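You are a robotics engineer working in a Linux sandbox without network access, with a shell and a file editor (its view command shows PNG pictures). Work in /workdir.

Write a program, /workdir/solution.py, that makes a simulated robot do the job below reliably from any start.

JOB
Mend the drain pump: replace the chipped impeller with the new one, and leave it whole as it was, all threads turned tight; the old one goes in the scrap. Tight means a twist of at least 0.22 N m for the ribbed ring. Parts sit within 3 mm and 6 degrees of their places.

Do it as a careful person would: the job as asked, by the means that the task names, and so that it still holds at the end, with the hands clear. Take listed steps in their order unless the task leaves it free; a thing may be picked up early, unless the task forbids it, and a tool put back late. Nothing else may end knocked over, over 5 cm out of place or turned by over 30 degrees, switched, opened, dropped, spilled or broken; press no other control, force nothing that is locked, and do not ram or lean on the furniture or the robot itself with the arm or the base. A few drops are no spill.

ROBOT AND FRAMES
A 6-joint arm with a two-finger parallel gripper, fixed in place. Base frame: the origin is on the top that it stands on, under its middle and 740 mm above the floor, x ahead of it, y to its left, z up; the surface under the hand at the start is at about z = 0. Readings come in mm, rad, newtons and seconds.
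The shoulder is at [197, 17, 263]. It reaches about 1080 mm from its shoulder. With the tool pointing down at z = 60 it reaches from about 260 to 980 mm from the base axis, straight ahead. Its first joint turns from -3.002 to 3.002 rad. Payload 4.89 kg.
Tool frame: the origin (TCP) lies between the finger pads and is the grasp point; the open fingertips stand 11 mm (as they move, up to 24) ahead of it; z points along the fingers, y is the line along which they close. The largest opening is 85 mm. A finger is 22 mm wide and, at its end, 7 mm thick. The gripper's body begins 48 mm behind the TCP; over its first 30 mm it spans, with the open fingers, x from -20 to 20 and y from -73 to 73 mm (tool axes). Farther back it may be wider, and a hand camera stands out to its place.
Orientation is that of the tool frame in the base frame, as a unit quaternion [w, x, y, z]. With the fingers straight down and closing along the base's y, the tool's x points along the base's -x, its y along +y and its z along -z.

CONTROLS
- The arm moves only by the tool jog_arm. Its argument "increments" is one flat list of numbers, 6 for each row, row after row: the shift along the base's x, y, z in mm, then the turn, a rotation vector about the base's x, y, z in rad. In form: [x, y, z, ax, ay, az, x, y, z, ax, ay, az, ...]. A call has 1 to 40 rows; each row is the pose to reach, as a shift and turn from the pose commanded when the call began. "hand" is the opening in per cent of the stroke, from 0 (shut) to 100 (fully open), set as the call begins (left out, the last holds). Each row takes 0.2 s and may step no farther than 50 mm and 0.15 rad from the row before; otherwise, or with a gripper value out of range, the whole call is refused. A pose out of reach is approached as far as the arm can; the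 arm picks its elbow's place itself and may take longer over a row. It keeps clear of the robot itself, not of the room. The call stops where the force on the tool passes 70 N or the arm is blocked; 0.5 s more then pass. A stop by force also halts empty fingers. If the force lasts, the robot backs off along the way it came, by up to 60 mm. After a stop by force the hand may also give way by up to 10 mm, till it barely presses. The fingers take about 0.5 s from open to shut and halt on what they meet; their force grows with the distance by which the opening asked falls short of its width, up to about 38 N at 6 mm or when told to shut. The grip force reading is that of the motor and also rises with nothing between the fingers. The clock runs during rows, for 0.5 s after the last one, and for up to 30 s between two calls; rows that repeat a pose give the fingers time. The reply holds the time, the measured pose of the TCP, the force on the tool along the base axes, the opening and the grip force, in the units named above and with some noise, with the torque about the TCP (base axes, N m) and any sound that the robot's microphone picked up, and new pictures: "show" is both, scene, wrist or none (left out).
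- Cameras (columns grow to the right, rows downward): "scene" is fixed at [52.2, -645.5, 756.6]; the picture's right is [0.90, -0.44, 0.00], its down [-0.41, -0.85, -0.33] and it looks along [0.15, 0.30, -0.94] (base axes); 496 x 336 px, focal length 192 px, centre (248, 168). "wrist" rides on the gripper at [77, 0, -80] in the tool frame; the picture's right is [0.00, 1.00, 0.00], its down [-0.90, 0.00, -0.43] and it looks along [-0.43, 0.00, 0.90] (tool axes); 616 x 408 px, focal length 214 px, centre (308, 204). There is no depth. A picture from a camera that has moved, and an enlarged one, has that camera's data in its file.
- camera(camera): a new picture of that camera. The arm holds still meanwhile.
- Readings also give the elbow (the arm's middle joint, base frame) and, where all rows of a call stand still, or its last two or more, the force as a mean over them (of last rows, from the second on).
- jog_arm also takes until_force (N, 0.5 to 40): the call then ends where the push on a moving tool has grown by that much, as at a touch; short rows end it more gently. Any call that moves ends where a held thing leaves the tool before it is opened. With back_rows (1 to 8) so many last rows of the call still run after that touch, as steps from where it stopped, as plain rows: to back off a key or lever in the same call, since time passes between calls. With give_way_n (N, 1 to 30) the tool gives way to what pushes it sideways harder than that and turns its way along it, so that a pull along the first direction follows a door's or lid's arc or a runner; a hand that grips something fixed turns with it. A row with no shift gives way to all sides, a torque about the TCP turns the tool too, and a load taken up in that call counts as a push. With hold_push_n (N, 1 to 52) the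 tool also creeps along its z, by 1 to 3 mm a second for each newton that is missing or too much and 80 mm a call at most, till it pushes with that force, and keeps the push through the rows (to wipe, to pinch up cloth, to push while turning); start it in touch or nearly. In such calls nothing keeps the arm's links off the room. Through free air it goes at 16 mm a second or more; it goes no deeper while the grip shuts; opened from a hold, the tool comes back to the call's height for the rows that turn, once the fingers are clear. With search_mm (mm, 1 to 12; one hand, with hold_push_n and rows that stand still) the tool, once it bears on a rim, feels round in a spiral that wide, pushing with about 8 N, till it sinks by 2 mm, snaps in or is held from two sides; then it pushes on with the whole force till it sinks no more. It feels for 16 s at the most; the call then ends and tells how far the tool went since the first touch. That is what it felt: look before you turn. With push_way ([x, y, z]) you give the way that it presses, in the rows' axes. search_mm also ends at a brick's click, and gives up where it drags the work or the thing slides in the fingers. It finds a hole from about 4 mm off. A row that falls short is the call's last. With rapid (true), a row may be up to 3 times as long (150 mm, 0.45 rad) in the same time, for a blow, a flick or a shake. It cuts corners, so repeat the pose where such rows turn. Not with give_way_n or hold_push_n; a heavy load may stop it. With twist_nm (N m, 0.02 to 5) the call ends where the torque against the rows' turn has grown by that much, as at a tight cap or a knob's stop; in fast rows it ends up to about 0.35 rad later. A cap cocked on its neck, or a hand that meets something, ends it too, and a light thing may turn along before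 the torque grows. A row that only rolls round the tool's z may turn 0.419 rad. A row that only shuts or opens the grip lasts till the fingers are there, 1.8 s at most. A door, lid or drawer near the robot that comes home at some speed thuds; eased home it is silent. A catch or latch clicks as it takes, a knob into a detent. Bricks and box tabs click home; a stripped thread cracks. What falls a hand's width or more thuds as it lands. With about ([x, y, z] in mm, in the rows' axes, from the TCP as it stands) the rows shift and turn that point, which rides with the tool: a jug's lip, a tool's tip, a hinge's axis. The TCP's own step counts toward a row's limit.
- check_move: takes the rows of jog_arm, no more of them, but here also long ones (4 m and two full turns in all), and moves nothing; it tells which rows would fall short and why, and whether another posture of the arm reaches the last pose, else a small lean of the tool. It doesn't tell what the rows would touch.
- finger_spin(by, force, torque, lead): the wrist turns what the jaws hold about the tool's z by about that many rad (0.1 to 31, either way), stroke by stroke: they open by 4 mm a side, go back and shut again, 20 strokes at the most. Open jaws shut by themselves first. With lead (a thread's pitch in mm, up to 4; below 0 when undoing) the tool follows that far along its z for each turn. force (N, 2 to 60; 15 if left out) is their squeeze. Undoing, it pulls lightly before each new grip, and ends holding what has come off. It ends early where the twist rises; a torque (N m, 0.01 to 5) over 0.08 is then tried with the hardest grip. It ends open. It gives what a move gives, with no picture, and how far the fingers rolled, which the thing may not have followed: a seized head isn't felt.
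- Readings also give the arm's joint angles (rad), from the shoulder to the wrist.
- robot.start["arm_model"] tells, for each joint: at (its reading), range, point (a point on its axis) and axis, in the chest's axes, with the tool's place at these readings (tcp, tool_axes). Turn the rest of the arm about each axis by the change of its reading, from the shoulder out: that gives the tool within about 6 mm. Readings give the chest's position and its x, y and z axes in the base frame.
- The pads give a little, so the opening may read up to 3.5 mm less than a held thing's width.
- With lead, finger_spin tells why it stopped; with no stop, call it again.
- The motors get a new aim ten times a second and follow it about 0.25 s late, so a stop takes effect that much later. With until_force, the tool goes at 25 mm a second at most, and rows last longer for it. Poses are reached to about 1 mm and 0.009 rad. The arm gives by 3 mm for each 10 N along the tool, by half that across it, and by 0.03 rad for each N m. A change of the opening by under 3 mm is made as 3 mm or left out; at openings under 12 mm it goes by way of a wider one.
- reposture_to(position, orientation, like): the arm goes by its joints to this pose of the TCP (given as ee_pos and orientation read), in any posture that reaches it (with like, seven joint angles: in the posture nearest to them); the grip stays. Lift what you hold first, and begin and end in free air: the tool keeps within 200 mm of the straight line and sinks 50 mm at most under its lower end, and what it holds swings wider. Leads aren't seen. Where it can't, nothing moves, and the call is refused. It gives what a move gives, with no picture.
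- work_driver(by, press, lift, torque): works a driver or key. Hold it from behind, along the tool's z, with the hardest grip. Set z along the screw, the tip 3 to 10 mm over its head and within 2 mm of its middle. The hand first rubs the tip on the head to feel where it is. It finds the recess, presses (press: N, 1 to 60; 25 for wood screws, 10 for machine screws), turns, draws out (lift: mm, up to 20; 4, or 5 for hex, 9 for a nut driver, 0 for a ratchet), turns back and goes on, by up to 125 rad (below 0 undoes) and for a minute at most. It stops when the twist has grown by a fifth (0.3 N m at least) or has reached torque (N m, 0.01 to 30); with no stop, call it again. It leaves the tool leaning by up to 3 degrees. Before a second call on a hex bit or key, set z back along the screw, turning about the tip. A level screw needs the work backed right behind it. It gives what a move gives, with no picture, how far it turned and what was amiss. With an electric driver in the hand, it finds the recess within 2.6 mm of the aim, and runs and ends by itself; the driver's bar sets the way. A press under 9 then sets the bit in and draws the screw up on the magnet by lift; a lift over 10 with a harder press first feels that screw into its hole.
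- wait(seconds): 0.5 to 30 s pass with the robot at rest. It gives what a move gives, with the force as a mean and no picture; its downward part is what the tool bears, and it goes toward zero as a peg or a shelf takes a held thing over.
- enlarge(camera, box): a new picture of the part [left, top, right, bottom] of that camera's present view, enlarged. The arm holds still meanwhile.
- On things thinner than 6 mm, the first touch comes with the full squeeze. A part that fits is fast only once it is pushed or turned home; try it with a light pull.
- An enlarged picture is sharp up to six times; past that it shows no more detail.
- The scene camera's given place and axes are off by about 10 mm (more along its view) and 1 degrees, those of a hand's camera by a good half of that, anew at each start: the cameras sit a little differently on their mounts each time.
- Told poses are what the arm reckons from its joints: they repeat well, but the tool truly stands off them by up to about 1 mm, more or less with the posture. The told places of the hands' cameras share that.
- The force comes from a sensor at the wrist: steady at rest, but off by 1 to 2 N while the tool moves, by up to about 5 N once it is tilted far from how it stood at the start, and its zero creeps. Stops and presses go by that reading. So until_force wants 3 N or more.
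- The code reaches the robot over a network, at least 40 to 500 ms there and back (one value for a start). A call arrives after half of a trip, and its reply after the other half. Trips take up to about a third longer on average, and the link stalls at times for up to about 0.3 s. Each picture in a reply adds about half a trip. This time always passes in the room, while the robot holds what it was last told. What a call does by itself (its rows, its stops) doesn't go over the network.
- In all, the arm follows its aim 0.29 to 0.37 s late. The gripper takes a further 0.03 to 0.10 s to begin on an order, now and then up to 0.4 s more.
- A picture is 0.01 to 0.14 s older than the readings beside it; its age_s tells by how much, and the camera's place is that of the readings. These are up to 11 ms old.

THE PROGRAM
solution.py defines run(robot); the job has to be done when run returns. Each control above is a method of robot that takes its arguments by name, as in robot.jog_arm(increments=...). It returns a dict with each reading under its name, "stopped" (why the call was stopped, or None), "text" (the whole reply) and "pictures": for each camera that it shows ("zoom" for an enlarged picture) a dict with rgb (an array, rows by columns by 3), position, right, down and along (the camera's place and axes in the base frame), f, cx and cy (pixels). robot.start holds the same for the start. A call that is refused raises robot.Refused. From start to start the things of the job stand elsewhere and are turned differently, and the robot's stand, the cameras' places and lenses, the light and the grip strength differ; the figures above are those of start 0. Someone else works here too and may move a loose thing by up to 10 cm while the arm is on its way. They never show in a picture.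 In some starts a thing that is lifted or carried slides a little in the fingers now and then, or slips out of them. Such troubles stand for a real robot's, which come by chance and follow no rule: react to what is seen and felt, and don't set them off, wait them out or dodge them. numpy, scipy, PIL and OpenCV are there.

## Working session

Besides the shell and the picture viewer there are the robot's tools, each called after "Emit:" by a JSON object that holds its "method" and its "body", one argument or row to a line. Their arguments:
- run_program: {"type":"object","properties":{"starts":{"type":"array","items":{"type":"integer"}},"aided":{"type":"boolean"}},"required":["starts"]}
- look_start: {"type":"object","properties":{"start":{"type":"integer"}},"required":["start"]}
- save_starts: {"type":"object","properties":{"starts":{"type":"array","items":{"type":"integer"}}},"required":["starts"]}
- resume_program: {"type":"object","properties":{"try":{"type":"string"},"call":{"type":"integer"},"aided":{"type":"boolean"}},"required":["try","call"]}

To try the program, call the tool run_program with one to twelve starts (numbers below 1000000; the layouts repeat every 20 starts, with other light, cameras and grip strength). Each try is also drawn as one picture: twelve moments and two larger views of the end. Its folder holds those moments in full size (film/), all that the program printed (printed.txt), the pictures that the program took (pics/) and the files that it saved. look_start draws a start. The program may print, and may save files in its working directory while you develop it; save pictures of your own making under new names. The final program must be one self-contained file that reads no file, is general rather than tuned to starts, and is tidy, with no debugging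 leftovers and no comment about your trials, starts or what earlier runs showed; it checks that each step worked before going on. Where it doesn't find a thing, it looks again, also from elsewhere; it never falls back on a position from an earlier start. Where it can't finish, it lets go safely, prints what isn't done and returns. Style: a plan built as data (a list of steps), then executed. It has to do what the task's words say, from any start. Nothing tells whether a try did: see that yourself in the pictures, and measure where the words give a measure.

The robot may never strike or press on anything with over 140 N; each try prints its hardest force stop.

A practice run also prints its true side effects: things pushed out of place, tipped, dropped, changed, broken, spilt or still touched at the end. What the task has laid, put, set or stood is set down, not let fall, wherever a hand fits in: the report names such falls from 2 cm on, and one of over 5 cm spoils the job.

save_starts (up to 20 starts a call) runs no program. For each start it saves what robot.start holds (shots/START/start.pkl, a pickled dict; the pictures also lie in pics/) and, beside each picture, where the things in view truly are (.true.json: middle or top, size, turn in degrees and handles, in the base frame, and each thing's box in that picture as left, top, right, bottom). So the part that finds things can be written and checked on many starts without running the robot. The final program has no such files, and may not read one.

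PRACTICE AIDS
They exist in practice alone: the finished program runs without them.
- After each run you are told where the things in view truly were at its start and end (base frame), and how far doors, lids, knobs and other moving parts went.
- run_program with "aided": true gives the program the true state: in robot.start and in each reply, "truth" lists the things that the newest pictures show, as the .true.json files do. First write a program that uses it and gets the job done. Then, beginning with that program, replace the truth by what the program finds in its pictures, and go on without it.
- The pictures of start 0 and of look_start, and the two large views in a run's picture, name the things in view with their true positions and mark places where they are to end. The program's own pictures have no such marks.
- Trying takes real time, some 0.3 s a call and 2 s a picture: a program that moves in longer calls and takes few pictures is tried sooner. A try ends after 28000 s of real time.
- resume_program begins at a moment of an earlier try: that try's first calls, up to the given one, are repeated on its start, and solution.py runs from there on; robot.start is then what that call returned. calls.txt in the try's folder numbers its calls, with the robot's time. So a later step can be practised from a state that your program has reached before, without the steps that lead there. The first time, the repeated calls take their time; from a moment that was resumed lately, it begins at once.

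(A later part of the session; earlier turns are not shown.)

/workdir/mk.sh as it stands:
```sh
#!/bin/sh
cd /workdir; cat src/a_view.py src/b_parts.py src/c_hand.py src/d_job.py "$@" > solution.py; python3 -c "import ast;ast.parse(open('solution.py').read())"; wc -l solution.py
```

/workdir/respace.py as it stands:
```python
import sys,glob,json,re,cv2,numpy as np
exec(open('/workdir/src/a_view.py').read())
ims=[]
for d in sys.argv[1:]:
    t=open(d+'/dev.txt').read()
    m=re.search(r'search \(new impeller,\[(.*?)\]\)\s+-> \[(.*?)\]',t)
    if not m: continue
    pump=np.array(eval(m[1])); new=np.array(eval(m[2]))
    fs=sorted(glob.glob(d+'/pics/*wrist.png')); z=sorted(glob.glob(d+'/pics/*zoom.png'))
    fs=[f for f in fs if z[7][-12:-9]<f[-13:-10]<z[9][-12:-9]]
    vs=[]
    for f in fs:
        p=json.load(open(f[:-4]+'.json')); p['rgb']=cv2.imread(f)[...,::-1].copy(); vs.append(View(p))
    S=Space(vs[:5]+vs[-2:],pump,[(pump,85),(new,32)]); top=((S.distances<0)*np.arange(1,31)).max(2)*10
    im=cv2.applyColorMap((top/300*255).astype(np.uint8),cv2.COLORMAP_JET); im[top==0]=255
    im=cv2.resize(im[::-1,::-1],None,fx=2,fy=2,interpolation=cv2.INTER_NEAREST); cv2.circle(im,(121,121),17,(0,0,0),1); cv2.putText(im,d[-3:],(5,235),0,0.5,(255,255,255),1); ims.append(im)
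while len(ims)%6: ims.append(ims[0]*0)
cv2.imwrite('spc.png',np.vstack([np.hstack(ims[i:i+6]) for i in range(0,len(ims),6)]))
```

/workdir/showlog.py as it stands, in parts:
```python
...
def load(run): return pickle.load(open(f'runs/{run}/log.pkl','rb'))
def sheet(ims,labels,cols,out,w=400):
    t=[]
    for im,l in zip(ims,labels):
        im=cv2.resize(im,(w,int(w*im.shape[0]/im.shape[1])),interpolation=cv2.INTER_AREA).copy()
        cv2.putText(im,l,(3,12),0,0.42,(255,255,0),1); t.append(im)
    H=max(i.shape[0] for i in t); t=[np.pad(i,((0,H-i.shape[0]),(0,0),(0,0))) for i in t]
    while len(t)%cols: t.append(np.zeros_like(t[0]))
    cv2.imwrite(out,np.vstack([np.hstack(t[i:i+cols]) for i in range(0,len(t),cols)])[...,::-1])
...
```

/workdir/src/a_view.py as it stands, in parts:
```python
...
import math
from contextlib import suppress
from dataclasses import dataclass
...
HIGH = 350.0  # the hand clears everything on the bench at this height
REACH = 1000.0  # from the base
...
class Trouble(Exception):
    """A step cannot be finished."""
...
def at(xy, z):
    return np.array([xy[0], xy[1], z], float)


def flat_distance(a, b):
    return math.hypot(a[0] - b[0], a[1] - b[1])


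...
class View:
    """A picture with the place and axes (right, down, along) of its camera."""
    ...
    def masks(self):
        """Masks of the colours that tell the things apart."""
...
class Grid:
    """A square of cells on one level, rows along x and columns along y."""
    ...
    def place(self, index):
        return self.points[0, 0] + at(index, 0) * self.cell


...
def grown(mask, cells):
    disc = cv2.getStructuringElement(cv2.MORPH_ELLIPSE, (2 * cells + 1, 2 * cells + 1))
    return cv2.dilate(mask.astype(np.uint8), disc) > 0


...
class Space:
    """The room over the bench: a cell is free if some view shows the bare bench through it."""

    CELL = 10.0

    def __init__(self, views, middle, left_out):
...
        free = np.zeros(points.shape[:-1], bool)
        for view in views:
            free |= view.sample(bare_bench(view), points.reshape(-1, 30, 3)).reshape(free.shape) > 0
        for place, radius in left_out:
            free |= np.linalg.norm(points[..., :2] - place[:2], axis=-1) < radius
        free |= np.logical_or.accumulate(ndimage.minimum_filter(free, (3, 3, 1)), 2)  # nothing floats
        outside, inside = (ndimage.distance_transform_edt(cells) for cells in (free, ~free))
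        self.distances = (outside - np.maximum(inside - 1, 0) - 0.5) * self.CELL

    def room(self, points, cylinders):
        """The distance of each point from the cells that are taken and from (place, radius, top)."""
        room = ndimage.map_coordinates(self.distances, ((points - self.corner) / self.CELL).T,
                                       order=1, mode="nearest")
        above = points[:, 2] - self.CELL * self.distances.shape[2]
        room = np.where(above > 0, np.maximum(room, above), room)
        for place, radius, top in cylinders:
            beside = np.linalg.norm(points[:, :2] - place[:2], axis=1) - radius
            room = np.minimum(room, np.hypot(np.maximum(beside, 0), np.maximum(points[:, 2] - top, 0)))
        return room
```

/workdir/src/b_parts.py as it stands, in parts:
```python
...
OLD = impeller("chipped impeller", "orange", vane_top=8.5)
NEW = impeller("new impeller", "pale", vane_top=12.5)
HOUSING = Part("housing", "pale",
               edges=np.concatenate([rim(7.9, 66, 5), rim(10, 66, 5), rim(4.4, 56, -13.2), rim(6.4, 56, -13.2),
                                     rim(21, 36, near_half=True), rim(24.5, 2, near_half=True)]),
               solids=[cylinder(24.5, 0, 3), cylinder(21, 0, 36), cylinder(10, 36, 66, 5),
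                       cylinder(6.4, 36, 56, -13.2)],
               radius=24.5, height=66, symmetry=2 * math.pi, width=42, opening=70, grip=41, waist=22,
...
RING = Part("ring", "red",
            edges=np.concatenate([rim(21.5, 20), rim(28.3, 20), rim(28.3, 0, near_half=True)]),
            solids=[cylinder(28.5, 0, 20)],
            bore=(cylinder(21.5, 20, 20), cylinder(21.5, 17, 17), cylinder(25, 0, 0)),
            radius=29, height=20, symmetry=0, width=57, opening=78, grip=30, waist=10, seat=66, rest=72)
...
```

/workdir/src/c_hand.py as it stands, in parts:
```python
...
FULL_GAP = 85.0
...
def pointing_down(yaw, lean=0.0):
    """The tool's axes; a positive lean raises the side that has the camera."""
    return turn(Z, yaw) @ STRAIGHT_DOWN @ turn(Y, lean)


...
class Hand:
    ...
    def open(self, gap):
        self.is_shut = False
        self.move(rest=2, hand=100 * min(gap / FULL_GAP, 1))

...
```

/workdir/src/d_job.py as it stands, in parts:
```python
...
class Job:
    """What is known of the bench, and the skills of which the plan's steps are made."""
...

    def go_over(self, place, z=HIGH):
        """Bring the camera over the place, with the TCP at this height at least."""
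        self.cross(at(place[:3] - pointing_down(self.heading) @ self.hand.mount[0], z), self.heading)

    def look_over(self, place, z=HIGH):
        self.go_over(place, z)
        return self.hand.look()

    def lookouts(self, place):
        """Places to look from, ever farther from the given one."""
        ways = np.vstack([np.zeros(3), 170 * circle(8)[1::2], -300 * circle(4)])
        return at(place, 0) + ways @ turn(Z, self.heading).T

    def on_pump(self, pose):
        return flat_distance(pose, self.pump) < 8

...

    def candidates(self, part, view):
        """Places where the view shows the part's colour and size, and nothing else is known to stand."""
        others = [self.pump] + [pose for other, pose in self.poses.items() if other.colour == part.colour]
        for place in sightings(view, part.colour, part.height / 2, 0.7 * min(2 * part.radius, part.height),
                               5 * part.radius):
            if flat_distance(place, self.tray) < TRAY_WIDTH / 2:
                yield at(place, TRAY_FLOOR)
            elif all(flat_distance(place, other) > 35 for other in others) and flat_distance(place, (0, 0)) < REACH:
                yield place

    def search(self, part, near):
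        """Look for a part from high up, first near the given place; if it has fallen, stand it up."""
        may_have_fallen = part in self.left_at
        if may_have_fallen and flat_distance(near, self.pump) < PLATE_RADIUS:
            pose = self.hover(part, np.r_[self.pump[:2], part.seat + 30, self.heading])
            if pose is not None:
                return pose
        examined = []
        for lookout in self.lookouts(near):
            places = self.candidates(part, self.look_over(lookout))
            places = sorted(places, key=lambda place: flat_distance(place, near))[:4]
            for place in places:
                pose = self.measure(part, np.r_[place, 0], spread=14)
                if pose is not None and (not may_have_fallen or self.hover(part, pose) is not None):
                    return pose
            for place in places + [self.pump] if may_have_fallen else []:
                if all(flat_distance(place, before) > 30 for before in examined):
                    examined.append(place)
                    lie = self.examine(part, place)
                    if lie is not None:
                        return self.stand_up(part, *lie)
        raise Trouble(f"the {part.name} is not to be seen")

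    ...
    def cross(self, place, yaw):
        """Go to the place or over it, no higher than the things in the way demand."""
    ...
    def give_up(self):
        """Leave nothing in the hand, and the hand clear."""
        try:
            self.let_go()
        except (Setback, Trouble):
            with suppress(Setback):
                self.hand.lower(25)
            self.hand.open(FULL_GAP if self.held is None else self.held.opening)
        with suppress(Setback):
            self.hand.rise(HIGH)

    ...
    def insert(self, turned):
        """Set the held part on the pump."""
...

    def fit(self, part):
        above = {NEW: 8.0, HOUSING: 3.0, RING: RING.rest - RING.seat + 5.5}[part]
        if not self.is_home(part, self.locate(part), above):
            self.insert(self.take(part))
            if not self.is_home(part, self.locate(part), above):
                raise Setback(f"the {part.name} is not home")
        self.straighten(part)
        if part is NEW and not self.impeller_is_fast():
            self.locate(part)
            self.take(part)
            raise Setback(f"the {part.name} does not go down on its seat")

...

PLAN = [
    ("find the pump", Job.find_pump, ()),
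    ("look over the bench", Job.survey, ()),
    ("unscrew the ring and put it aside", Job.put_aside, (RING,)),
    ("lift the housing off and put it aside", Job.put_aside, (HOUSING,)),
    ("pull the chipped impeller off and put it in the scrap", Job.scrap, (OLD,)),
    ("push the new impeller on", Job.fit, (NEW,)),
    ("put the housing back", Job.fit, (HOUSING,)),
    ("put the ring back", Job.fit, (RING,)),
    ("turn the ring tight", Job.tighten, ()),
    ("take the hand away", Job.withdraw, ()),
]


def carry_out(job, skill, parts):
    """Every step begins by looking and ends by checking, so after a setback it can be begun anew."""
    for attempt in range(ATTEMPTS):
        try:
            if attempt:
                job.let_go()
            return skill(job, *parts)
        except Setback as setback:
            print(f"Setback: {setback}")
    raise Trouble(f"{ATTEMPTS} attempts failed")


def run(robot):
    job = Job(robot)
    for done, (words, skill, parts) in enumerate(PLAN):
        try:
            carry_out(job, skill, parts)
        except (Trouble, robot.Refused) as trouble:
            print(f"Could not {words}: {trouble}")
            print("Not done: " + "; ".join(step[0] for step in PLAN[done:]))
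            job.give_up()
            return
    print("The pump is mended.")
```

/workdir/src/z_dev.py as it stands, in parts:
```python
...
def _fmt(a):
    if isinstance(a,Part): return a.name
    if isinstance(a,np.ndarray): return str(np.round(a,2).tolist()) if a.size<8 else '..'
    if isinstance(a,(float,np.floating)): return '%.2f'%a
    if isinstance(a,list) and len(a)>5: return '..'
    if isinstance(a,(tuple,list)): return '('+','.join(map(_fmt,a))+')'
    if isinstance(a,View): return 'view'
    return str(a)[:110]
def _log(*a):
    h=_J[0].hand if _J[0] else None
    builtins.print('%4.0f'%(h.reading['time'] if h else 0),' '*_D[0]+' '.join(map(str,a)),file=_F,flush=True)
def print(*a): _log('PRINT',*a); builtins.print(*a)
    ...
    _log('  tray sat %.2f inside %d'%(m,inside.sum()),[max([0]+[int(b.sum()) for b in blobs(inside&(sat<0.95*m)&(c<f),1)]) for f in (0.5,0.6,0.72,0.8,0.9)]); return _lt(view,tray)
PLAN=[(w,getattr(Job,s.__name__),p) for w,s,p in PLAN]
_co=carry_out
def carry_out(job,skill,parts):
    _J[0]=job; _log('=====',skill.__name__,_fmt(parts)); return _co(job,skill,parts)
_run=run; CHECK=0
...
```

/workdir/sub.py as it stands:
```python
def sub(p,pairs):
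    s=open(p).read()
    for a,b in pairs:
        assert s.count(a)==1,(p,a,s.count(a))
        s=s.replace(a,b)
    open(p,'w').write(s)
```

Emit:
{"method": "run_program", "body": {
  "starts": [123,128,131,134,135,136,137,138]
}}

```text
start 123: the program ran to its end; ended at 737 s after 435 calls; force stops 0; side effects: none; picture: runs/040_start123/film.png
truly, at the start (base frame, mm): new impeller middle [149.0, -558.0, 12.0], turned 122.0 degrees; pump housing middle [255.0, -500.0, 111.0], turned -90.0 degrees; ribbed ring middle [255.0, -500.0, 76.0], turned -90.0 degrees; scrap top [119.0, -666.0, 4.0], turned -165.0 degrees; scrap tray middle [119.0, -666.0, 13.0], turned -165.0 degrees; drain pump leaflet middle [534.0, -632.0, 133.0], turned -69.0 degrees
truly, at the end (base frame, mm): pump housing middle [255.0, -500.0, 111.0], turned -92.0 degrees; ribbed ring middle [255.0, -500.0, 76.0], turned -76.0 degrees; chipped impeller middle [119.0, -665.0, 16.0], turned -59.0 degrees; scrap top [119.0, -666.0, 4.0], turned -165.0 degrees; drain pump leaflet middle [534.0, -632.0, 133.0], turned -69.0 degrees; scrap tray middle [119.0, -666.0, 13.0], turned -165.0 degrees
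Setback: DROP ring at [281.0, -341.0, 190.0]
Setback: DROP housing at [315.0, -649.0, 101.0]
Setback: DROP new impeller at [149.0, -556.0, 162.0]
Setback: DROP housing at [365.0, -277.0, 165.0]
Setback: DROP ring at [256.0, -472.0, 188.0]
The pump is mended.

start 128: the program ran to its end; ended at 1053 s after 584 calls; force stops 0; side effects: none; picture: runs/040_start128/film.png
truly, at the start (base frame, mm): new impeller middle [238.0, -632.0, 12.0], turned -29.0 degrees; pump housing middle [305.0, -500.0, 111.0], turned -90.0 degrees; ribbed ring middle [305.0, -500.0, 76.0], turned -90.0 degrees; scrap top [311.0, -762.0, 4.0], turned -98.0 degrees; drain pump leaflet middle [575.0, -602.0, 133.0], turned -110.0 degrees
truly, at the end (base frame, mm): pump housing middle [305.0, -501.0, 111.0], turned -91.0 degrees; ribbed ring middle [305.0, -500.0, 76.0], turned -44.0 degrees; chipped impeller middle [311.0, -763.0, 16.0], turned 172.0 degrees; scrap top [311.0, -762.0, 4.0], turned -98.0 degrees; drain pump leaflet middle [575.0, -602.0, 133.0], turned -110.0 degrees; scrap tray middle [311.0, -762.0, 13.0], turned -98.0 degrees
Setback: DROP ring at [372.0, -388.0, 190.0]
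Setback: DROP chipped impeller at [349.0, -763.0, 155.0]
Setback: DROP chipped impeller at [324.0, -752.0, 180.0]
Setback: DROP new impeller at [238.0, -632.0, 160.0]
Setback: DROP housing at [244.0, -512.0, 164.0]
Setback: DROP ring at [335.0, -367.0, 188.0]
The pump is mended.

start 131: the program ran to its end; ended at 587 s after 408 calls; force stops 0; side effects: dp ring on the floor; dp worn was dropped, not set down; picture: runs/040_start131/film.png
truly, at the start (base frame, mm): new impeller middle [426.0, -552.0, 12.0], turned 150.0 degrees; pump housing middle [305.0, -500.0, 111.0], turned -90.0 degrees; ribbed ring middle [305.0, -500.0, 76.0], turned -90.0 degrees; scrap top [362.0, -854.0, 4.0], turned -68.0 degrees
truly, at the end (base frame, mm): pump housing middle [305.0, -501.0, 111.0], turned -89.0 degrees; scrap top [362.0, -854.0, 4.0], turned -68.0 degrees
Setback: DROP ring at [185.0, -620.0, 90.0]
Setback: DROP chipped impeller at [380.0, -850.0, 145.0]
Setback: DROP new impeller at [306.0, -500.0, 149.0]
Setback: DROP housing at [306.0, -500.0, 165.0]
Setback: stopped in row 10: the held thing left the tool; the commanded pose is now the measured one
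Setback: DROP ring at [305.0, -501.0, 188.0]
Could not put the ring back: the ring is not to be seen
Not done: put the ring back; turn the ring tight; take the hand away

start 134: the program ran to its end; ended at 478 s after 313 calls; force stops 0; side effects: none; picture: runs/040_start134/film.png
truly, at the start (base frame, mm): new impeller middle [287.0, -562.0, 12.0], turned -59.0 degrees; pump housing middle [255.0, -450.0, 111.0], turned -90.0 degrees; ribbed ring middle [255.0, -450.0, 76.0], turned -90.0 degrees; scrap top [196.0, -718.0, 4.0], turned -51.0 degrees
truly, at the end (base frame, mm): new impeller middle [255.0, -450.0, 96.0], turned -89.0 degrees; pump housing middle [-12.0, -573.0, 21.0], turned 101.0 degrees; ribbed ring middle [314.0, -300.0, 10.0], turned -149.0 degrees; chipped impeller middle [196.0, -718.0, 16.0], turned -119.0 degrees; scrap top [196.0, -718.0, 4.0], turned -51.0 degrees
Setback: DROP new impeller at [286.0, -561.0, 161.0]
Setback: DROP housing at [254.0, -450.0, 164.0]
Could not put the housing back: the housing is not to be seen
Not done: put the housing back; put the ring back; turn the ring tight; take the hand away

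start 135: the program ran to its end; ended at 311 s after 192 calls; force stops 0; side effects: dp worn was dropped, not set down; picture: runs/040_start135/film.png
truly, at the start (base frame, mm): new impeller middle [143.0, -657.0, 12.0], turned 141.0 degrees; pump housing middle [255.0, -600.0, 111.0], turned -90.0 degrees; ribbed ring middle [255.0, -600.0, 76.0], turned -90.0 degrees; scrap top [104.0, -826.0, 4.0], turned -146.0 degrees; drain pump leaflet middle [475.0, -578.0, 133.0], turned -106.0 degrees
truly, at the end (base frame, mm): new impeller middle [143.0, -657.0, 12.0], turned 141.0 degrees; pump housing middle [284.0, -359.0, 33.0], turned -90.0 degrees; ribbed ring middle [181.0, -477.0, 10.0], turned -117.0 degrees; chipped impeller middle [125.0, -831.0, 15.0], turned 57.0 degrees; scrap top [104.0, -826.0, 4.0], turned -146.0 degrees; drain pump leaflet middle [475.0, -578.0, 133.0], turned -106.0 degrees
Setback: DROP ring at [175.0, -467.0, 190.0]
Setback: DROP chipped impeller at [103.0, -825.0, 170.0]
Could not pull the chipped impeller off and put it in the scrap: the chipped impeller is not to be seen
Not done: pull the chipped impeller off and put it in the scrap; push the new impeller on; put the housing back; put the ring back; turn the ring tight; take the hand away

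start 136: the program ran to its end; ended at 229 s after 105 calls; force stops 0; side effects: none; picture: runs/040_start136/film.png
truly, at the start (base frame, mm): new impeller middle [103.0, -763.0, 12.0], turned -179.0 degrees; pump housing middle [205.0, -600.0, 111.0], turned -90.0 degrees; ribbed ring middle [205.0, -600.0, 76.0], turned -90.0 degrees; scrap top [246.0, -842.0, 4.0], turned -114.0 degrees
truly, at the end (base frame, mm): new impeller middle [103.0, -763.0, 12.0], turned -179.0 degrees; pump housing middle [205.0, -600.0, 111.0], turned -89.0 degrees; scrap top [246.0, -842.0, 4.0], turned -114.0 degrees
Setback: DROP ring at [261.0, -506.0, 190.0]
Could not unscrew the ring and put it aside: the ring is not to be seen
Not done: unscrew the ring and put it aside; lift the housing off and put it aside; pull the chipped impeller off and put it in the scrap; push the new impeller on; put the housing back; put the ring back; turn the ring tight; take the hand away

start 137: the program ran to its end; ended at 682 s after 363 calls; force stops 0; side effects: none; picture: runs/040_start137/film.png
truly, at the start (base frame, mm): new impeller middle [109.0, -587.0, 12.0], turned 133.0 degrees; pump housing middle [255.0, -500.0, 111.0], turned -90.0 degrees; ribbed ring middle [255.0, -500.0, 76.0], turned -90.0 degrees; scrap top [306.0, -844.0, 4.0], turned -99.0 degrees; drain pump leaflet middle [487.0, -482.0, 133.0], turned -73.0 degrees
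truly, at the end (base frame, mm): pump housing middle [255.0, -500.0, 111.0], turned -89.0 degrees; ribbed ring middle [255.0, -500.0, 76.0], turned -156.0 degrees; chipped impeller middle [309.0, -843.0, 16.0], turned -119.0 degrees; scrap top [306.0, -844.0, 4.0], turned -99.0 degrees; drain pump leaflet middle [487.0, -482.0, 133.0], turned -73.0 degrees
Setback: DROP chipped impeller at [306.0, -844.0, 102.0]
Setback: DROP new impeller at [110.0, -587.0, 161.0]
Setback: DROP housing at [230.0, -561.0, 165.0]
The pump is mended.

start 138: the program ran to its end; ended at 318 s after 245 calls; force stops 0; side effects: none; picture: runs/040_start138/film.png
truly, at the start (base frame, mm): new impeller middle [128.0, -577.0, 12.0], turned -105.0 degrees; pump housing middle [255.0, -500.0, 111.0], turned -90.0 degrees; ribbed ring middle [255.0, -500.0, 76.0], turned -90.0 degrees; scrap top [246.0, -741.0, 4.0], turned 125.0 degrees; scrap tray middle [246.0, -741.0, 13.0], turned 125.0 degrees; drain pump leaflet middle [522.0, -412.0, 133.0], turned -85.0 degrees
truly, at the end (base frame, mm): new impeller middle [128.0, -577.0, 12.0], turned -105.0 degrees; pump housing middle [22.0, -1109.0, 21.0], turned 116.0 degrees; ribbed ring middle [286.0, -320.0, 10.0], turned 101.0 degrees; chipped impeller middle [255.0, -500.0, 96.0], turned -90.0 degrees; scrap top [246.0, -741.0, 4.0], turned 125.0 degrees; scrap tray middle [246.0, -741.0, 13.0], turned 125.0 degrees
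Setback: DROP ring at [256.0, -500.0, 183.0]
Setback: stopped in row 2: the held thing left the tool; the commanded pose is now the measured one
Setback: stopped in row 11: the held thing left the tool; the commanded pose is now the measured one
Could not lift the housing off and put it aside: the housing is not to be seen
Not done: lift the housing off and put it aside; pull the chipped impeller off and put it in the scrap; push the new impeller on; put the housing back; put the ring back; turn the ring tight; take the hand away
```

```bash
cd /workdir; f(){ sed -n "/$2/,\$p" runs/040_start$1/dev.txt | grep -v "RAISES\|let_go\|Not done" | sed 's/  */ /g; s/<function[^>]*>//' | cut -c1-150 | head -$3; echo; }; f 134 'DROP housing' 16; f 135 'DROP chipped' 10; f 136 'DROP ring' 10; f 138 'put_aside (housing' 30
```

```text
 396 PRINT Setback: DROP housing at [254.0, -450.0, 164.0]
 401 match 18 housing score 0.26 colour 0.50 [253.41, -449.55, 83.65, 0.11] NONE
 417 outline 0 housing overlap 0.42 [253.51, -454.88, 71.37] tilt 22 towards 91
 417 examine (housing,[254.29, -449.68, 0.0]) -> None
 426 match 19 housing score 0.08 colour 0.38 [288.82, 225.75, 0.0, 1.49] NONE
 441 outline 1 housing overlap 0.00 [265.62, 290.89, -145.91] tilt 63 towards -6
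 441 examine (housing,[283.95, 236.58, 0.0]) -> None
 446 match 20 housing score 0.15 colour 0.77 [543.63, -316.93, 0.0, 2.74] NONE
 455 outline 2 housing overlap 0.00 [553.95, -380.37, 80.55] tilt 92 towards 89
 455 examine (housing,[540.63, -326.94, 0.0]) -> None
 460 match 21 housing score 0.15 colour 0.75 [545.37, -317.34, 0.0, 2.94] NONE
 464 match 22 housing score 0.14 colour 0.74 [546.09, -315.24, 0.0, -3.14] NONE
 469 match 23 housing score 0.15 colour 0.75 [545.31, -318.12, 0.0, 2.86] NONE
 473 match 24 housing score 0.14 colour 0.74 [545.99, -315.17, 0.0, 2.98] NONE
 477 match 25 housing score 0.15 colour 0.75 [545.43, -317.6, 0.0, 2.97] NONE
 477 PRINT Could not put the housing back: the housing is not to be seen

 241 PRINT Setback: DROP chipped impeller at [103.0, -825.0, 170.0]
 245 find_tray ([102.98, -825.13, 0.0]) -> [104.12, -824.29, 0.0]
 245 tray sat 0.53 inside 12230 [5, 18, 23, 23, 144]
 245 is_scrapped () -> False
 257 outline 0 chipped impeller overlap 0.00 [153.18, -579.43, 146.89] tilt 101 towards 84
 257 examine (chipped impeller,[254.07, -599.09, 0.0]) -> None
 263 match 10 chipped impeller score 0.18 colour 0.24 [190.54, -471.54, 0.0, -0.74] NONE
 263 match 11 chipped impeller score 0.18 colour 0.19 [163.46, -458.38, 0.0, 0.13] NONE
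 276 outline 1 chipped impeller overlap 0.00 [131.07, -503.95, -54.01] tilt 83 towards -74
 276 examine (chipped impeller,[190.56, -482.37, 0.0]) -> None

 179 PRINT Setback: DROP ring at [261.0, -506.0, 190.0]
 196 outline 0 ring overlap 0.00 [298.07, -507.13, -304.18] tilt 89 towards 19
 196 examine (ring,[204.87, -600.1, 0.0]) -> None
 228 PRINT Could not unscrew the ring and put it aside: the ring is not to be seen

 218 ===== put_aside (housing)
 223 match 10 housing score 0.77 colour 1.00 [255.47, -500.84, 77.66, 1.56] 
 223 locate (housing) -> [255.47, -500.84, 77.66, 1.56]
 223 free_spot (housing) -> [15.52, -650.49, 0.0]
 237 grasp (housing) -> None | tcp [255.5, -501.0, 119.2] yaw -0.01 gap 42.0 Fz -0.5 Tz 0.03
 242 take (housing) -> 1.57 | tcp [255.5, -500.9, 159.4] yaw -0.01 gap 42.0 Fz -0.8 Tz -0.01
 246 PRINT Setback: stopped in row 2: the held thing left the tool; the commanded pose is now the measured one
 252 match 11 housing score 0.23 colour 0.84 [91.61, -979.42, 0.0, -2.18] NONE
 262 outline 0 housing overlap 0.95 [94.92, -992.98, 21.39] tilt 100 towards 64
 262 examine (housing,[91.37, -990.02, 0.0]) -> ([94.92, -992.98, 21.39],[0.43, 0.89, -0.17])
 268 roomiest ([92.7, -997.54, 33.27],-2.02,-0.52) room 59
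 284 PRINT Setback: stopped in row 11: the held thing left the tool; the commanded pose is now the measured one
 302 outline 1 housing overlap 0.00 [409.16, -481.75, -484.73] tilt 17 towards 169
 302 examine (housing,[255.52, -500.49, 0.0]) -> None
 318 PRINT Could not lift the housing off and put it aside: the housing is not to be seen
```

```bash
cd /workdir; cat > /tmp/w.py <<'E'
import sys,glob,json,cv2,numpy as np
sys.path.insert(0,'/workdir')
exec(open('/workdir/src/a_view.py').read()); from showlog import sheet
ims=[];lab=[]
for a in sys.argv[1:]:
  d,col,ids=a.split(':'); fs=sorted(glob.glob(d+'/pics/*wrist.png'))
  for i in map(int,ids.split(',')):
    f=fs[i]; p=json.load(open(f[:-4]+'.json')); p['rgb']=cv2.imread(f)[...,::-1].copy()
    v=View(p); m=np.clip(v.rgb*255,0,255).astype(np.uint8); e=v.masks[col]; m[grown(e,1)&~e]=(255,0,255)
    ims+=[m]; lab+=[d[-3:]+' '+f[-13:-10]+' '+str(np.round(p['position']).astype(int).tolist())]
sheet(ims,lab,3,'/tmp/s.png',480)
E
python3 /tmp/w.py runs/040_start134:pale:-8,-7,-3 runs/040_start136:red:-9,-8,-5 runs/040_start135:orange:-10,-9,-8
```

```text
(no output)
```

View /tmp/s.png

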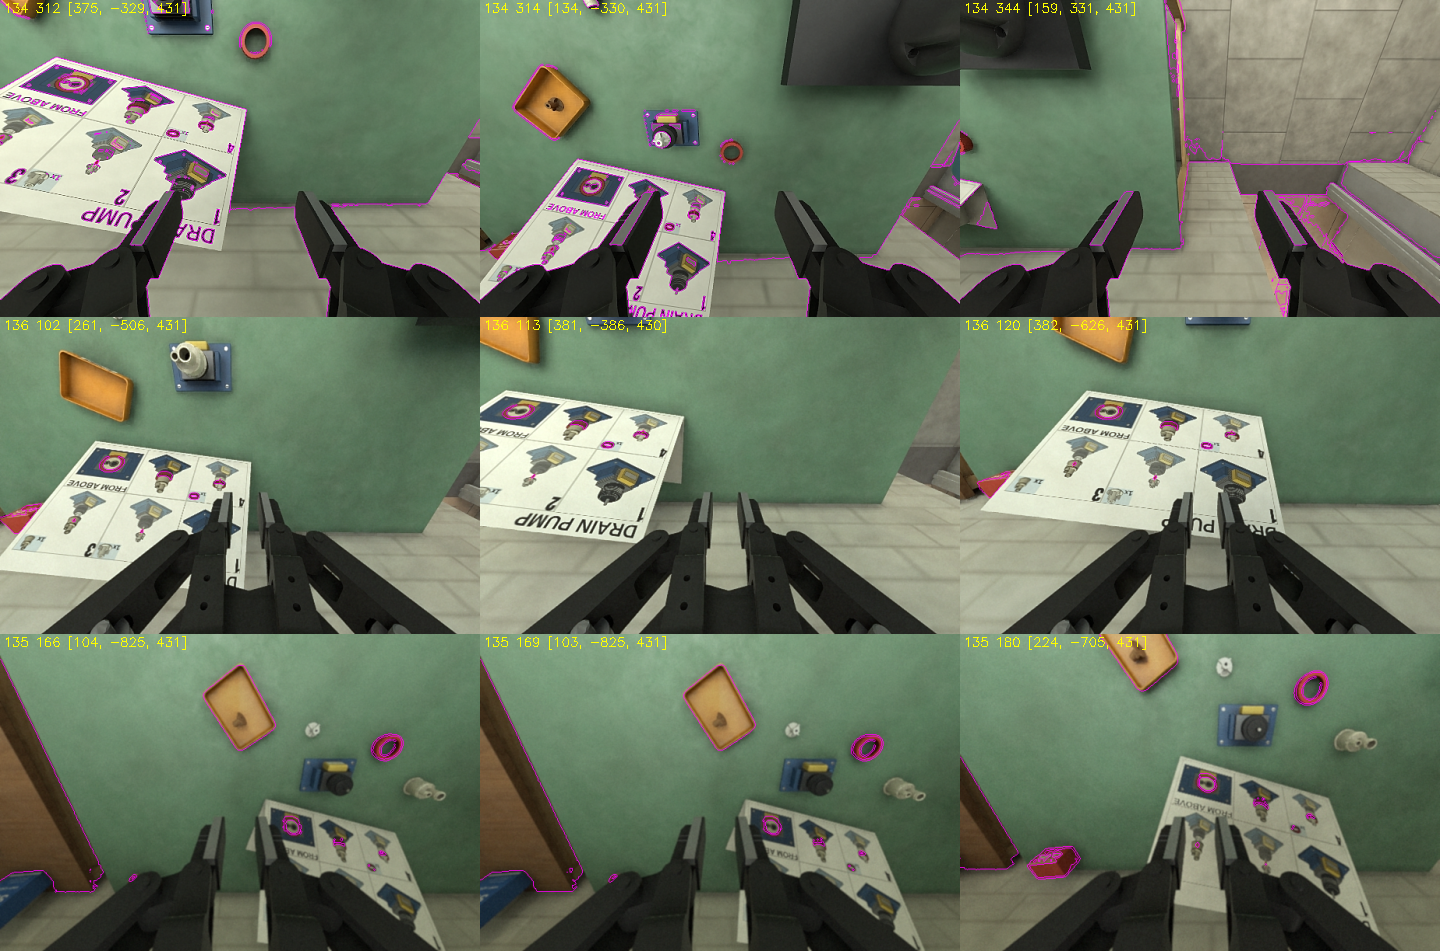

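```bash
cd /workdir; cat > /tmp/e.py <<'E'
import sys; sys.path.insert(0,'/workdir')
from sub import sub
sub('src/d_job.py',[
('''    def go_over(self, place, z=HIGH):
        """Bring the camera over the place, with the TCP at this height at least."""
        self.cross(at(place[:3] - pointing_down(self.heading) @ self.hand.mount[0], z), self.heading)

    def look_over(self, place, z=HIGH):
        self.go_over(place, z)
''','''    def go_over(self, place, z=HIGH, turned=0.0):
        """Bring the camera over the place, with the TCP at this height at least."""
        yaw = self.heading + turned
        self.cross(at(place[:3] - pointing_down(yaw) @ self.hand.mount[0], z), yaw)

    def look_over(self, place, z=HIGH, turned=0.0):
        self.go_over(place, z, turned)
'''),
('''            elif all(flat_distance(place, other) > 35 for other in others) and flat_distance(place, (0, 0)) < REACH:
                yield place
''','''            elif all(flat_distance(place, other) > 35 for other in others) and self.is_within_reach(place):
                yield place
'''),
('''    def candidates(self''','''    def is_within_reach(self, place):
        return (flat_distance(place, (0, 0)) < REACH and flat_distance(place, self.pump) < Space.HALF
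                and (self.space is None or self.space.room(at(place, 100)[None], [])[0] > 0))

    def candidates(self'''),
('''        for lookout in self.lookouts(near):
            places = self.candidates(part, self.look_over(lookout))
''','''        lookouts = [(lookout, 0.0) for lookout in self.lookouts(near)]
        for lookout, turned in lookouts[:1] + [(self.pump, -math.pi)] + lookouts[1:]:
            places = self.candidates(part, self.look_over(lookout, turned=turned))
'''),
('''    def fit(self, part):
''','''    def fit(self, part):
        if OLD in self.poses and self.on_pump(self.poses[OLD]):
            raise Trouble(f"the {OLD.name} is still on the shaft")
'''),
('''PLAN = [
    ("find the pump", Job.find_pump, ()),
    ("look over the bench", Job.survey, ()),
    ("unscrew the ring and put it aside", Job.put_aside, (RING,)),
    ("lift the housing off and put it aside", Job.put_aside, (HOUSING,)),
    ("pull the chipped impeller off and put it in the scrap", Job.scrap, (OLD,)),
    ("push the new impeller on", Job.fit, (NEW,)),
    ("put the housing back", Job.fit, (HOUSING,)),
    ("put the ring back", Job.fit, (RING,)),
    ("turn the ring tight", Job.tighten, ()),
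    ("take the hand away", Job.withdraw, ()),
]


def carry_out(job, skill, parts):
''','''@dataclass(frozen=True)
class Step:
    words: str
    skill: Callable
    parts: tuple = ()
    vital: bool = True  # for the steps that follow


PLAN = [
    Step("find the pump", Job.find_pump),
    Step("look over the bench", Job.survey),
    Step("unscrew the ring and put it aside", Job.put_aside, (RING,)),
    Step("lift the housing off and put it aside", Job.put_aside, (HOUSING,)),
    Step("move the chipped impeller from the pump to the scrap", Job.scrap, (OLD,), vital=False),
    Step("push the new impeller on", Job.fit, (NEW,)),
    Step("put the housing back", Job.fit, (HOUSING,)),
    Step("put the ring back", Job.fit, (RING,)),
    Step("turn the ring tight", Job.tighten),
    Step("take the hand away", Job.withdraw),
]


def carry_out(job, step):
'''),
('return skill(job, *parts)','return step.skill(job, *step.parts)'),
('''    for done, (words, skill, parts) in enumerate(PLAN):
        try:
            carry_out(job, skill, parts)
        except (Trouble, robot.Refused) as trouble:
            print(f"Could not {words}: {trouble}")
            print("Not done: " + "; ".join(step[0] for step in PLAN[done:]))
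            job.give_up()
            return
    print("The pump is mended.")
''','''    undone = list(PLAN)
    for step in PLAN:
        try:
            carry_out(job, step)
            undone.remove(step)
        except (Trouble, robot.Refused) as trouble:
            print(f"Could not {step.words}: {trouble}")
            job.give_up()
            if step.vital:
                break
    print("Not done: " + "; ".join(step.words for step in undone) if undone else "The pump is mended.")
'''),
('''            self.hand.open(FULL_GAP if self.held is None else self.held.opening)
''','''            self.hand.open(FULL_GAP if self.held is None else self.held.opening)
            self.held = None
'''),
])
sub('src/a_view.py',[
('from contextlib','from collections.abc import Callable\nfrom contextlib'),
('''    CELL = 10.0

    def __init__(self, views, middle, left_out):
        self.corner = at(middle, 0) + self.CELL * np.array([-60, -60, 0.5])
        points = self.corner + self.CELL * np.moveaxis(np.indices((121, 121, 30)), 0, -1)
''','''    CELL, HALF, TOP = 10.0, 600.0, 300.0

    def __init__(self, views, middle, left_out):
        levels = np.arange(self.CELL / 2, self.TOP, self.CELL)
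        points = Grid(at(middle, 0), self.HALF, self.CELL).points[:, :, None] + levels[:, None] * Z
        self.corner = points[0, 0, 0]
'''),
('points.reshape(-1, 30, 3)).reshape(free.shape)','points.reshape(-1, len(levels), 3)).reshape(free.shape)'),
('above = points[:, 2] - self.CELL * self.distances.shape[2]','above = points[:, 2] - self.TOP'),
])
sub('src/z_dev.py',[
('PLAN=[(w,getattr(Job,s.__name__),p) for w,s,p in PLAN]','PLAN=[Step(s.words,getattr(Job,s.skill.__name__),s.parts,s.vital) for s in PLAN]'),
('''def carry_out(job,skill,parts):
    _J[0]=job; _log('=====',skill.__name__,_fmt(parts)); return _co(job,skill,parts)''','''def carry_out(job,step):
    _J[0]=job; _log('=====',step.skill.__name__,_fmt(step.parts)); return _co(job,step)'''),
])
E
python3 /tmp/e.py; ./mk.sh src/y_drop.py src/z_dev.py; python3 respace.py runs/039_start156 && echo ok
```

```text
1384 solution.py
ok
```

Emit:
{"method": "run_program", "body": {
  "starts": [134,135,139,160,161,162]
}}

```text
start 134: the program ran to its end; ended at 787 s after 461 calls; force stops 0; side effects: none; picture: runs/041_start134/film.png
truly, at the start (base frame, mm): new impeller middle [287.0, -562.0, 12.0], turned -59.0 degrees; pump housing middle [255.0, -450.0, 111.0], turned -90.0 degrees; ribbed ring middle [255.0, -450.0, 76.0], turned -90.0 degrees; scrap top [196.0, -718.0, 4.0], turned -51.0 degrees
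truly, at the end (base frame, mm): pump housing middle [255.0, -450.0, 111.0], turned -90.0 degrees; ribbed ring middle [255.0, -450.0, 76.0], turned -165.0 degrees; chipped impeller middle [196.0, -718.0, 16.0], turned -120.0 degrees; scrap top [196.0, -718.0, 4.0], turned -51.0 degrees; drain pump leaflet middle [487.0, -543.0, 133.0], turned -105.0 degrees; scrap tray middle [196.0, -718.0, 13.0], turned -51.0 degrees
Setback: DROP new impeller at [286.0, -562.0, 160.0]
Setback: DROP housing at [254.0, -450.0, 164.0]
Setback: DROP ring at [255.0, -450.0, 188.0]
The pump is mended.

start 135: the program ran to its end; ended at 732 s after 442 calls; force stops 0; side effects: dp worn on the floor; dp worn was dropped, not set down; picture: runs/041_start135/film.png
truly, at the start (base frame, mm): new impeller middle [143.0, -657.0, 12.0], turned 141.0 degrees; pump housing middle [255.0, -600.0, 111.0], turned -90.0 degrees; ribbed ring middle [255.0, -600.0, 76.0], turned -90.0 degrees; scrap top [104.0, -826.0, 4.0], turned -146.0 degrees; drain pump leaflet middle [475.0, -578.0, 133.0], turned -106.0 degrees
truly, at the end (base frame, mm): pump housing middle [255.0, -599.0, 111.0], turned -90.0 degrees; ribbed ring middle [255.0, -600.0, 76.0], turned -120.0 degrees; scrap top [104.0, -826.0, 4.0], turned -146.0 degrees; drain pump leaflet middle [475.0, -578.0, 133.0], turned -106.0 degrees; scrap tray middle [104.0, -826.0, 13.0], turned -146.0 degrees
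Setback: DROP ring at [175.0, -468.0, 190.0]
Setback: DROP chipped impeller at [410.0, -784.0, 350.0]
  return _methods._mean(a, axis=axis, dtype=dtype,
  ret = ret.dtype.type(ret / rcount)
Could not move the chipped impeller from the pump to the scrap: the chipped impeller is not to be seen
Setback: DROP new impeller at [254.0, -599.0, 121.0]
Setback: DROP housing at [283.0, -359.0, 166.0]
Not done: move the chipped impeller from the pump to the scrap

start 139: the program ran to its end; ended at 1318 s after 1471 calls; force stops 0; side effects: none; picture: runs/041_start139/film.png
truly, at the start (base frame, mm): new impeller middle [292.0, -641.0, 12.0], turned 18.0 degrees; pump housing middle [205.0, -500.0, 111.0], turned -90.0 degrees; ribbed ring middle [205.0, -500.0, 76.0], turned -90.0 degrees; scrap top [150.0, -706.0, 4.0], turned 84.0 degrees; scrap tray middle [150.0, -706.0, 13.0], turned 84.0 degrees; drain pump leaflet middle [515.0, -612.0, 133.0], turned -105.0 degrees
truly, at the end (base frame, mm): new impeller middle [205.0, -500.0, 96.0], turned 90.0 degrees; pump housing middle [225.0, -165.0, 21.0], turned 154.0 degrees; ribbed ring middle [384.0, -204.0, 10.0], turned -49.0 degrees; chipped impeller middle [133.0, -342.0, 11.0], turned -140.0 degrees; scrap top [150.0, -706.0, 4.0], turned 84.0 degrees
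Setback: DROP ring at [281.0, -425.0, 190.0]
Setback: DROP housing at [326.0, -380.0, 101.0]
Setback: DROP chipped impeller at [221.0, -638.0, 160.0]
Could not move the chipped impeller from the pump to the scrap: there is no free place on the bench
Setback: DROP new impeller at [206.0, -501.0, 150.0]
Setback: DROP housing at [206.0, -499.0, 165.0]
Setback: the hand met something beside the fallen housing
Setback: the hand met something beside the fallen housing
Setback: the hand met something beside the fallen housing
Setback: the hand met something beside the fallen housing
Setback: the hand met something beside the fallen housing
Could not put the housing back: 6 attempts failed
Not done: move the chipped impeller from the pump to the scrap; put the housing back; put the ring back; turn the ring tight; take the hand away

start 160: the program ran to its end; ended at 701 s after 418 calls; force stops 0; side effects: dp worn was dropped, not set down; picture: runs/041_start160/film.png
truly, at the start (base frame, mm): new impeller middle [295.0, -825.0, 12.0], turned -141.0 degrees; pump housing middle [255.0, -600.0, 111.0], turned -90.0 degrees; ribbed ring middle [255.0, -600.0, 76.0], turned -90.0 degrees; scrap top [161.0, -838.0, 4.0], turned -97.0 degrees
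truly, at the end (base frame, mm): new impeller middle [255.0, -600.0, 96.0], turned 179.0 degrees; pump housing middle [-37.0, -229.0, 21.0], turned -118.0 degrees; ribbed ring middle [136.0, -480.0, 10.0], turned -145.0 degrees; chipped impeller middle [185.0, -840.0, 15.0], turned -83.0 degrees; scrap top [161.0, -838.0, 4.0], turned -97.0 degrees
Setback: DROP ring at [136.0, -481.0, 90.0]
Setback: DROP housing at [76.0, -631.0, 160.0]
Setback: DROP chipped impeller at [243.0, -770.0, 160.0]
Setback: DROP chipped impeller at [174.0, -840.0, 161.0]
Setback: DROP new impeller at [296.0, -826.0, 161.0]
Setback: DROP housing at [255.0, -600.0, 165.0]
Setback: stopped in row 14: the held thing left the tool; the commanded pose is now the measured one
Could not put the housing back: the housing is out of the arm's reach
Not done: put the housing back; put the ring back; turn the ring tight; take the hand away

start 161: the program ran to its end; ended at 1032 s after 487 calls; force stops 0; side effects: none; picture: runs/041_start161/film.png
truly, at the start (base frame, mm): new impeller middle [198.0, -656.0, 12.0], turned 72.0 degrees; pump housing middle [305.0, -550.0, 111.0], turned -90.0 degrees; ribbed ring middle [305.0, -550.0, 76.0], turned -90.0 degrees; scrap top [353.0, -783.0, 4.0], turned -91.0 degrees; drain pump leaflet middle [580.0, -674.0, 133.0], turned -103.0 degrees
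truly, at the end (base frame, mm): pump housing middle [305.0, -549.0, 111.0], turned -88.0 degrees; ribbed ring middle [305.0, -550.0, 76.0], turned -149.0 degrees; chipped impeller middle [354.0, -782.0, 16.0], turned -7.0 degrees; scrap top [353.0, -783.0, 4.0], turned -91.0 degrees; drain pump leaflet middle [580.0, -674.0, 133.0], turned -103.0 degrees; scrap tray middle [353.0, -783.0, 13.0], turned -91.0 degrees
Setback: DROP ring at [185.0, -430.0, 89.0]
Setback: stopped in row 2: the held thing left the tool; the commanded pose is now the measured one
Setback: DROP chipped impeller at [431.0, -782.0, 310.0]
Setback: DROP chipped impeller at [577.0, -250.0, 162.0]
Setback: stopped in row 3: the held thing left the tool; the commanded pose is now the measured one
Setback: DROP new impeller at [198.0, -655.0, 161.0]
Setback: DROP housing at [373.0, -267.0, 165.0]
The pump is mended.

start 162: the program ran to its end; ended at 686 s after 522 calls; force stops 0; side effects: none; picture: runs/041_start162/film.png
truly, at the start (base frame, mm): new impeller middle [96.0, -674.0, 12.0], turned -58.0 degrees; pump housing middle [205.0, -550.0, 111.0], turned -90.0 degrees; ribbed ring middle [205.0, -550.0, 76.0], turned -90.0 degrees; scrap top [209.0, -831.0, 4.0], turned -121.0 degrees; scrap tray middle [209.0, -831.0, 13.0], turned -121.0 degrees
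truly, at the end (base frame, mm): new impeller middle [96.0, -674.0, 12.0], turned -58.0 degrees; pump housing middle [9.0, -864.0, 21.0], turned 14.0 degrees; ribbed ring middle [236.0, -369.0, 10.0], turned -144.0 degrees; chipped impeller middle [205.0, -550.0, 96.0], turned -90.0 degrees; scrap top [209.0, -831.0, 4.0], turned -121.0 degrees; scrap tray middle [209.0, -831.0, 13.0], turned -121.0 degrees
Setback: DROP ring at [235.0, -369.0, 90.0]
Setback: DROP housing at [296.0, -670.0, 101.0]
Could not lift the housing off and put it aside: the housing does not come to stand
Not done: lift the housing off and put it aside; move the chipped impeller from the pump to the scrap; push the new impeller on; put the housing back; put the ring back; turn the ring tight; take the hand away
```

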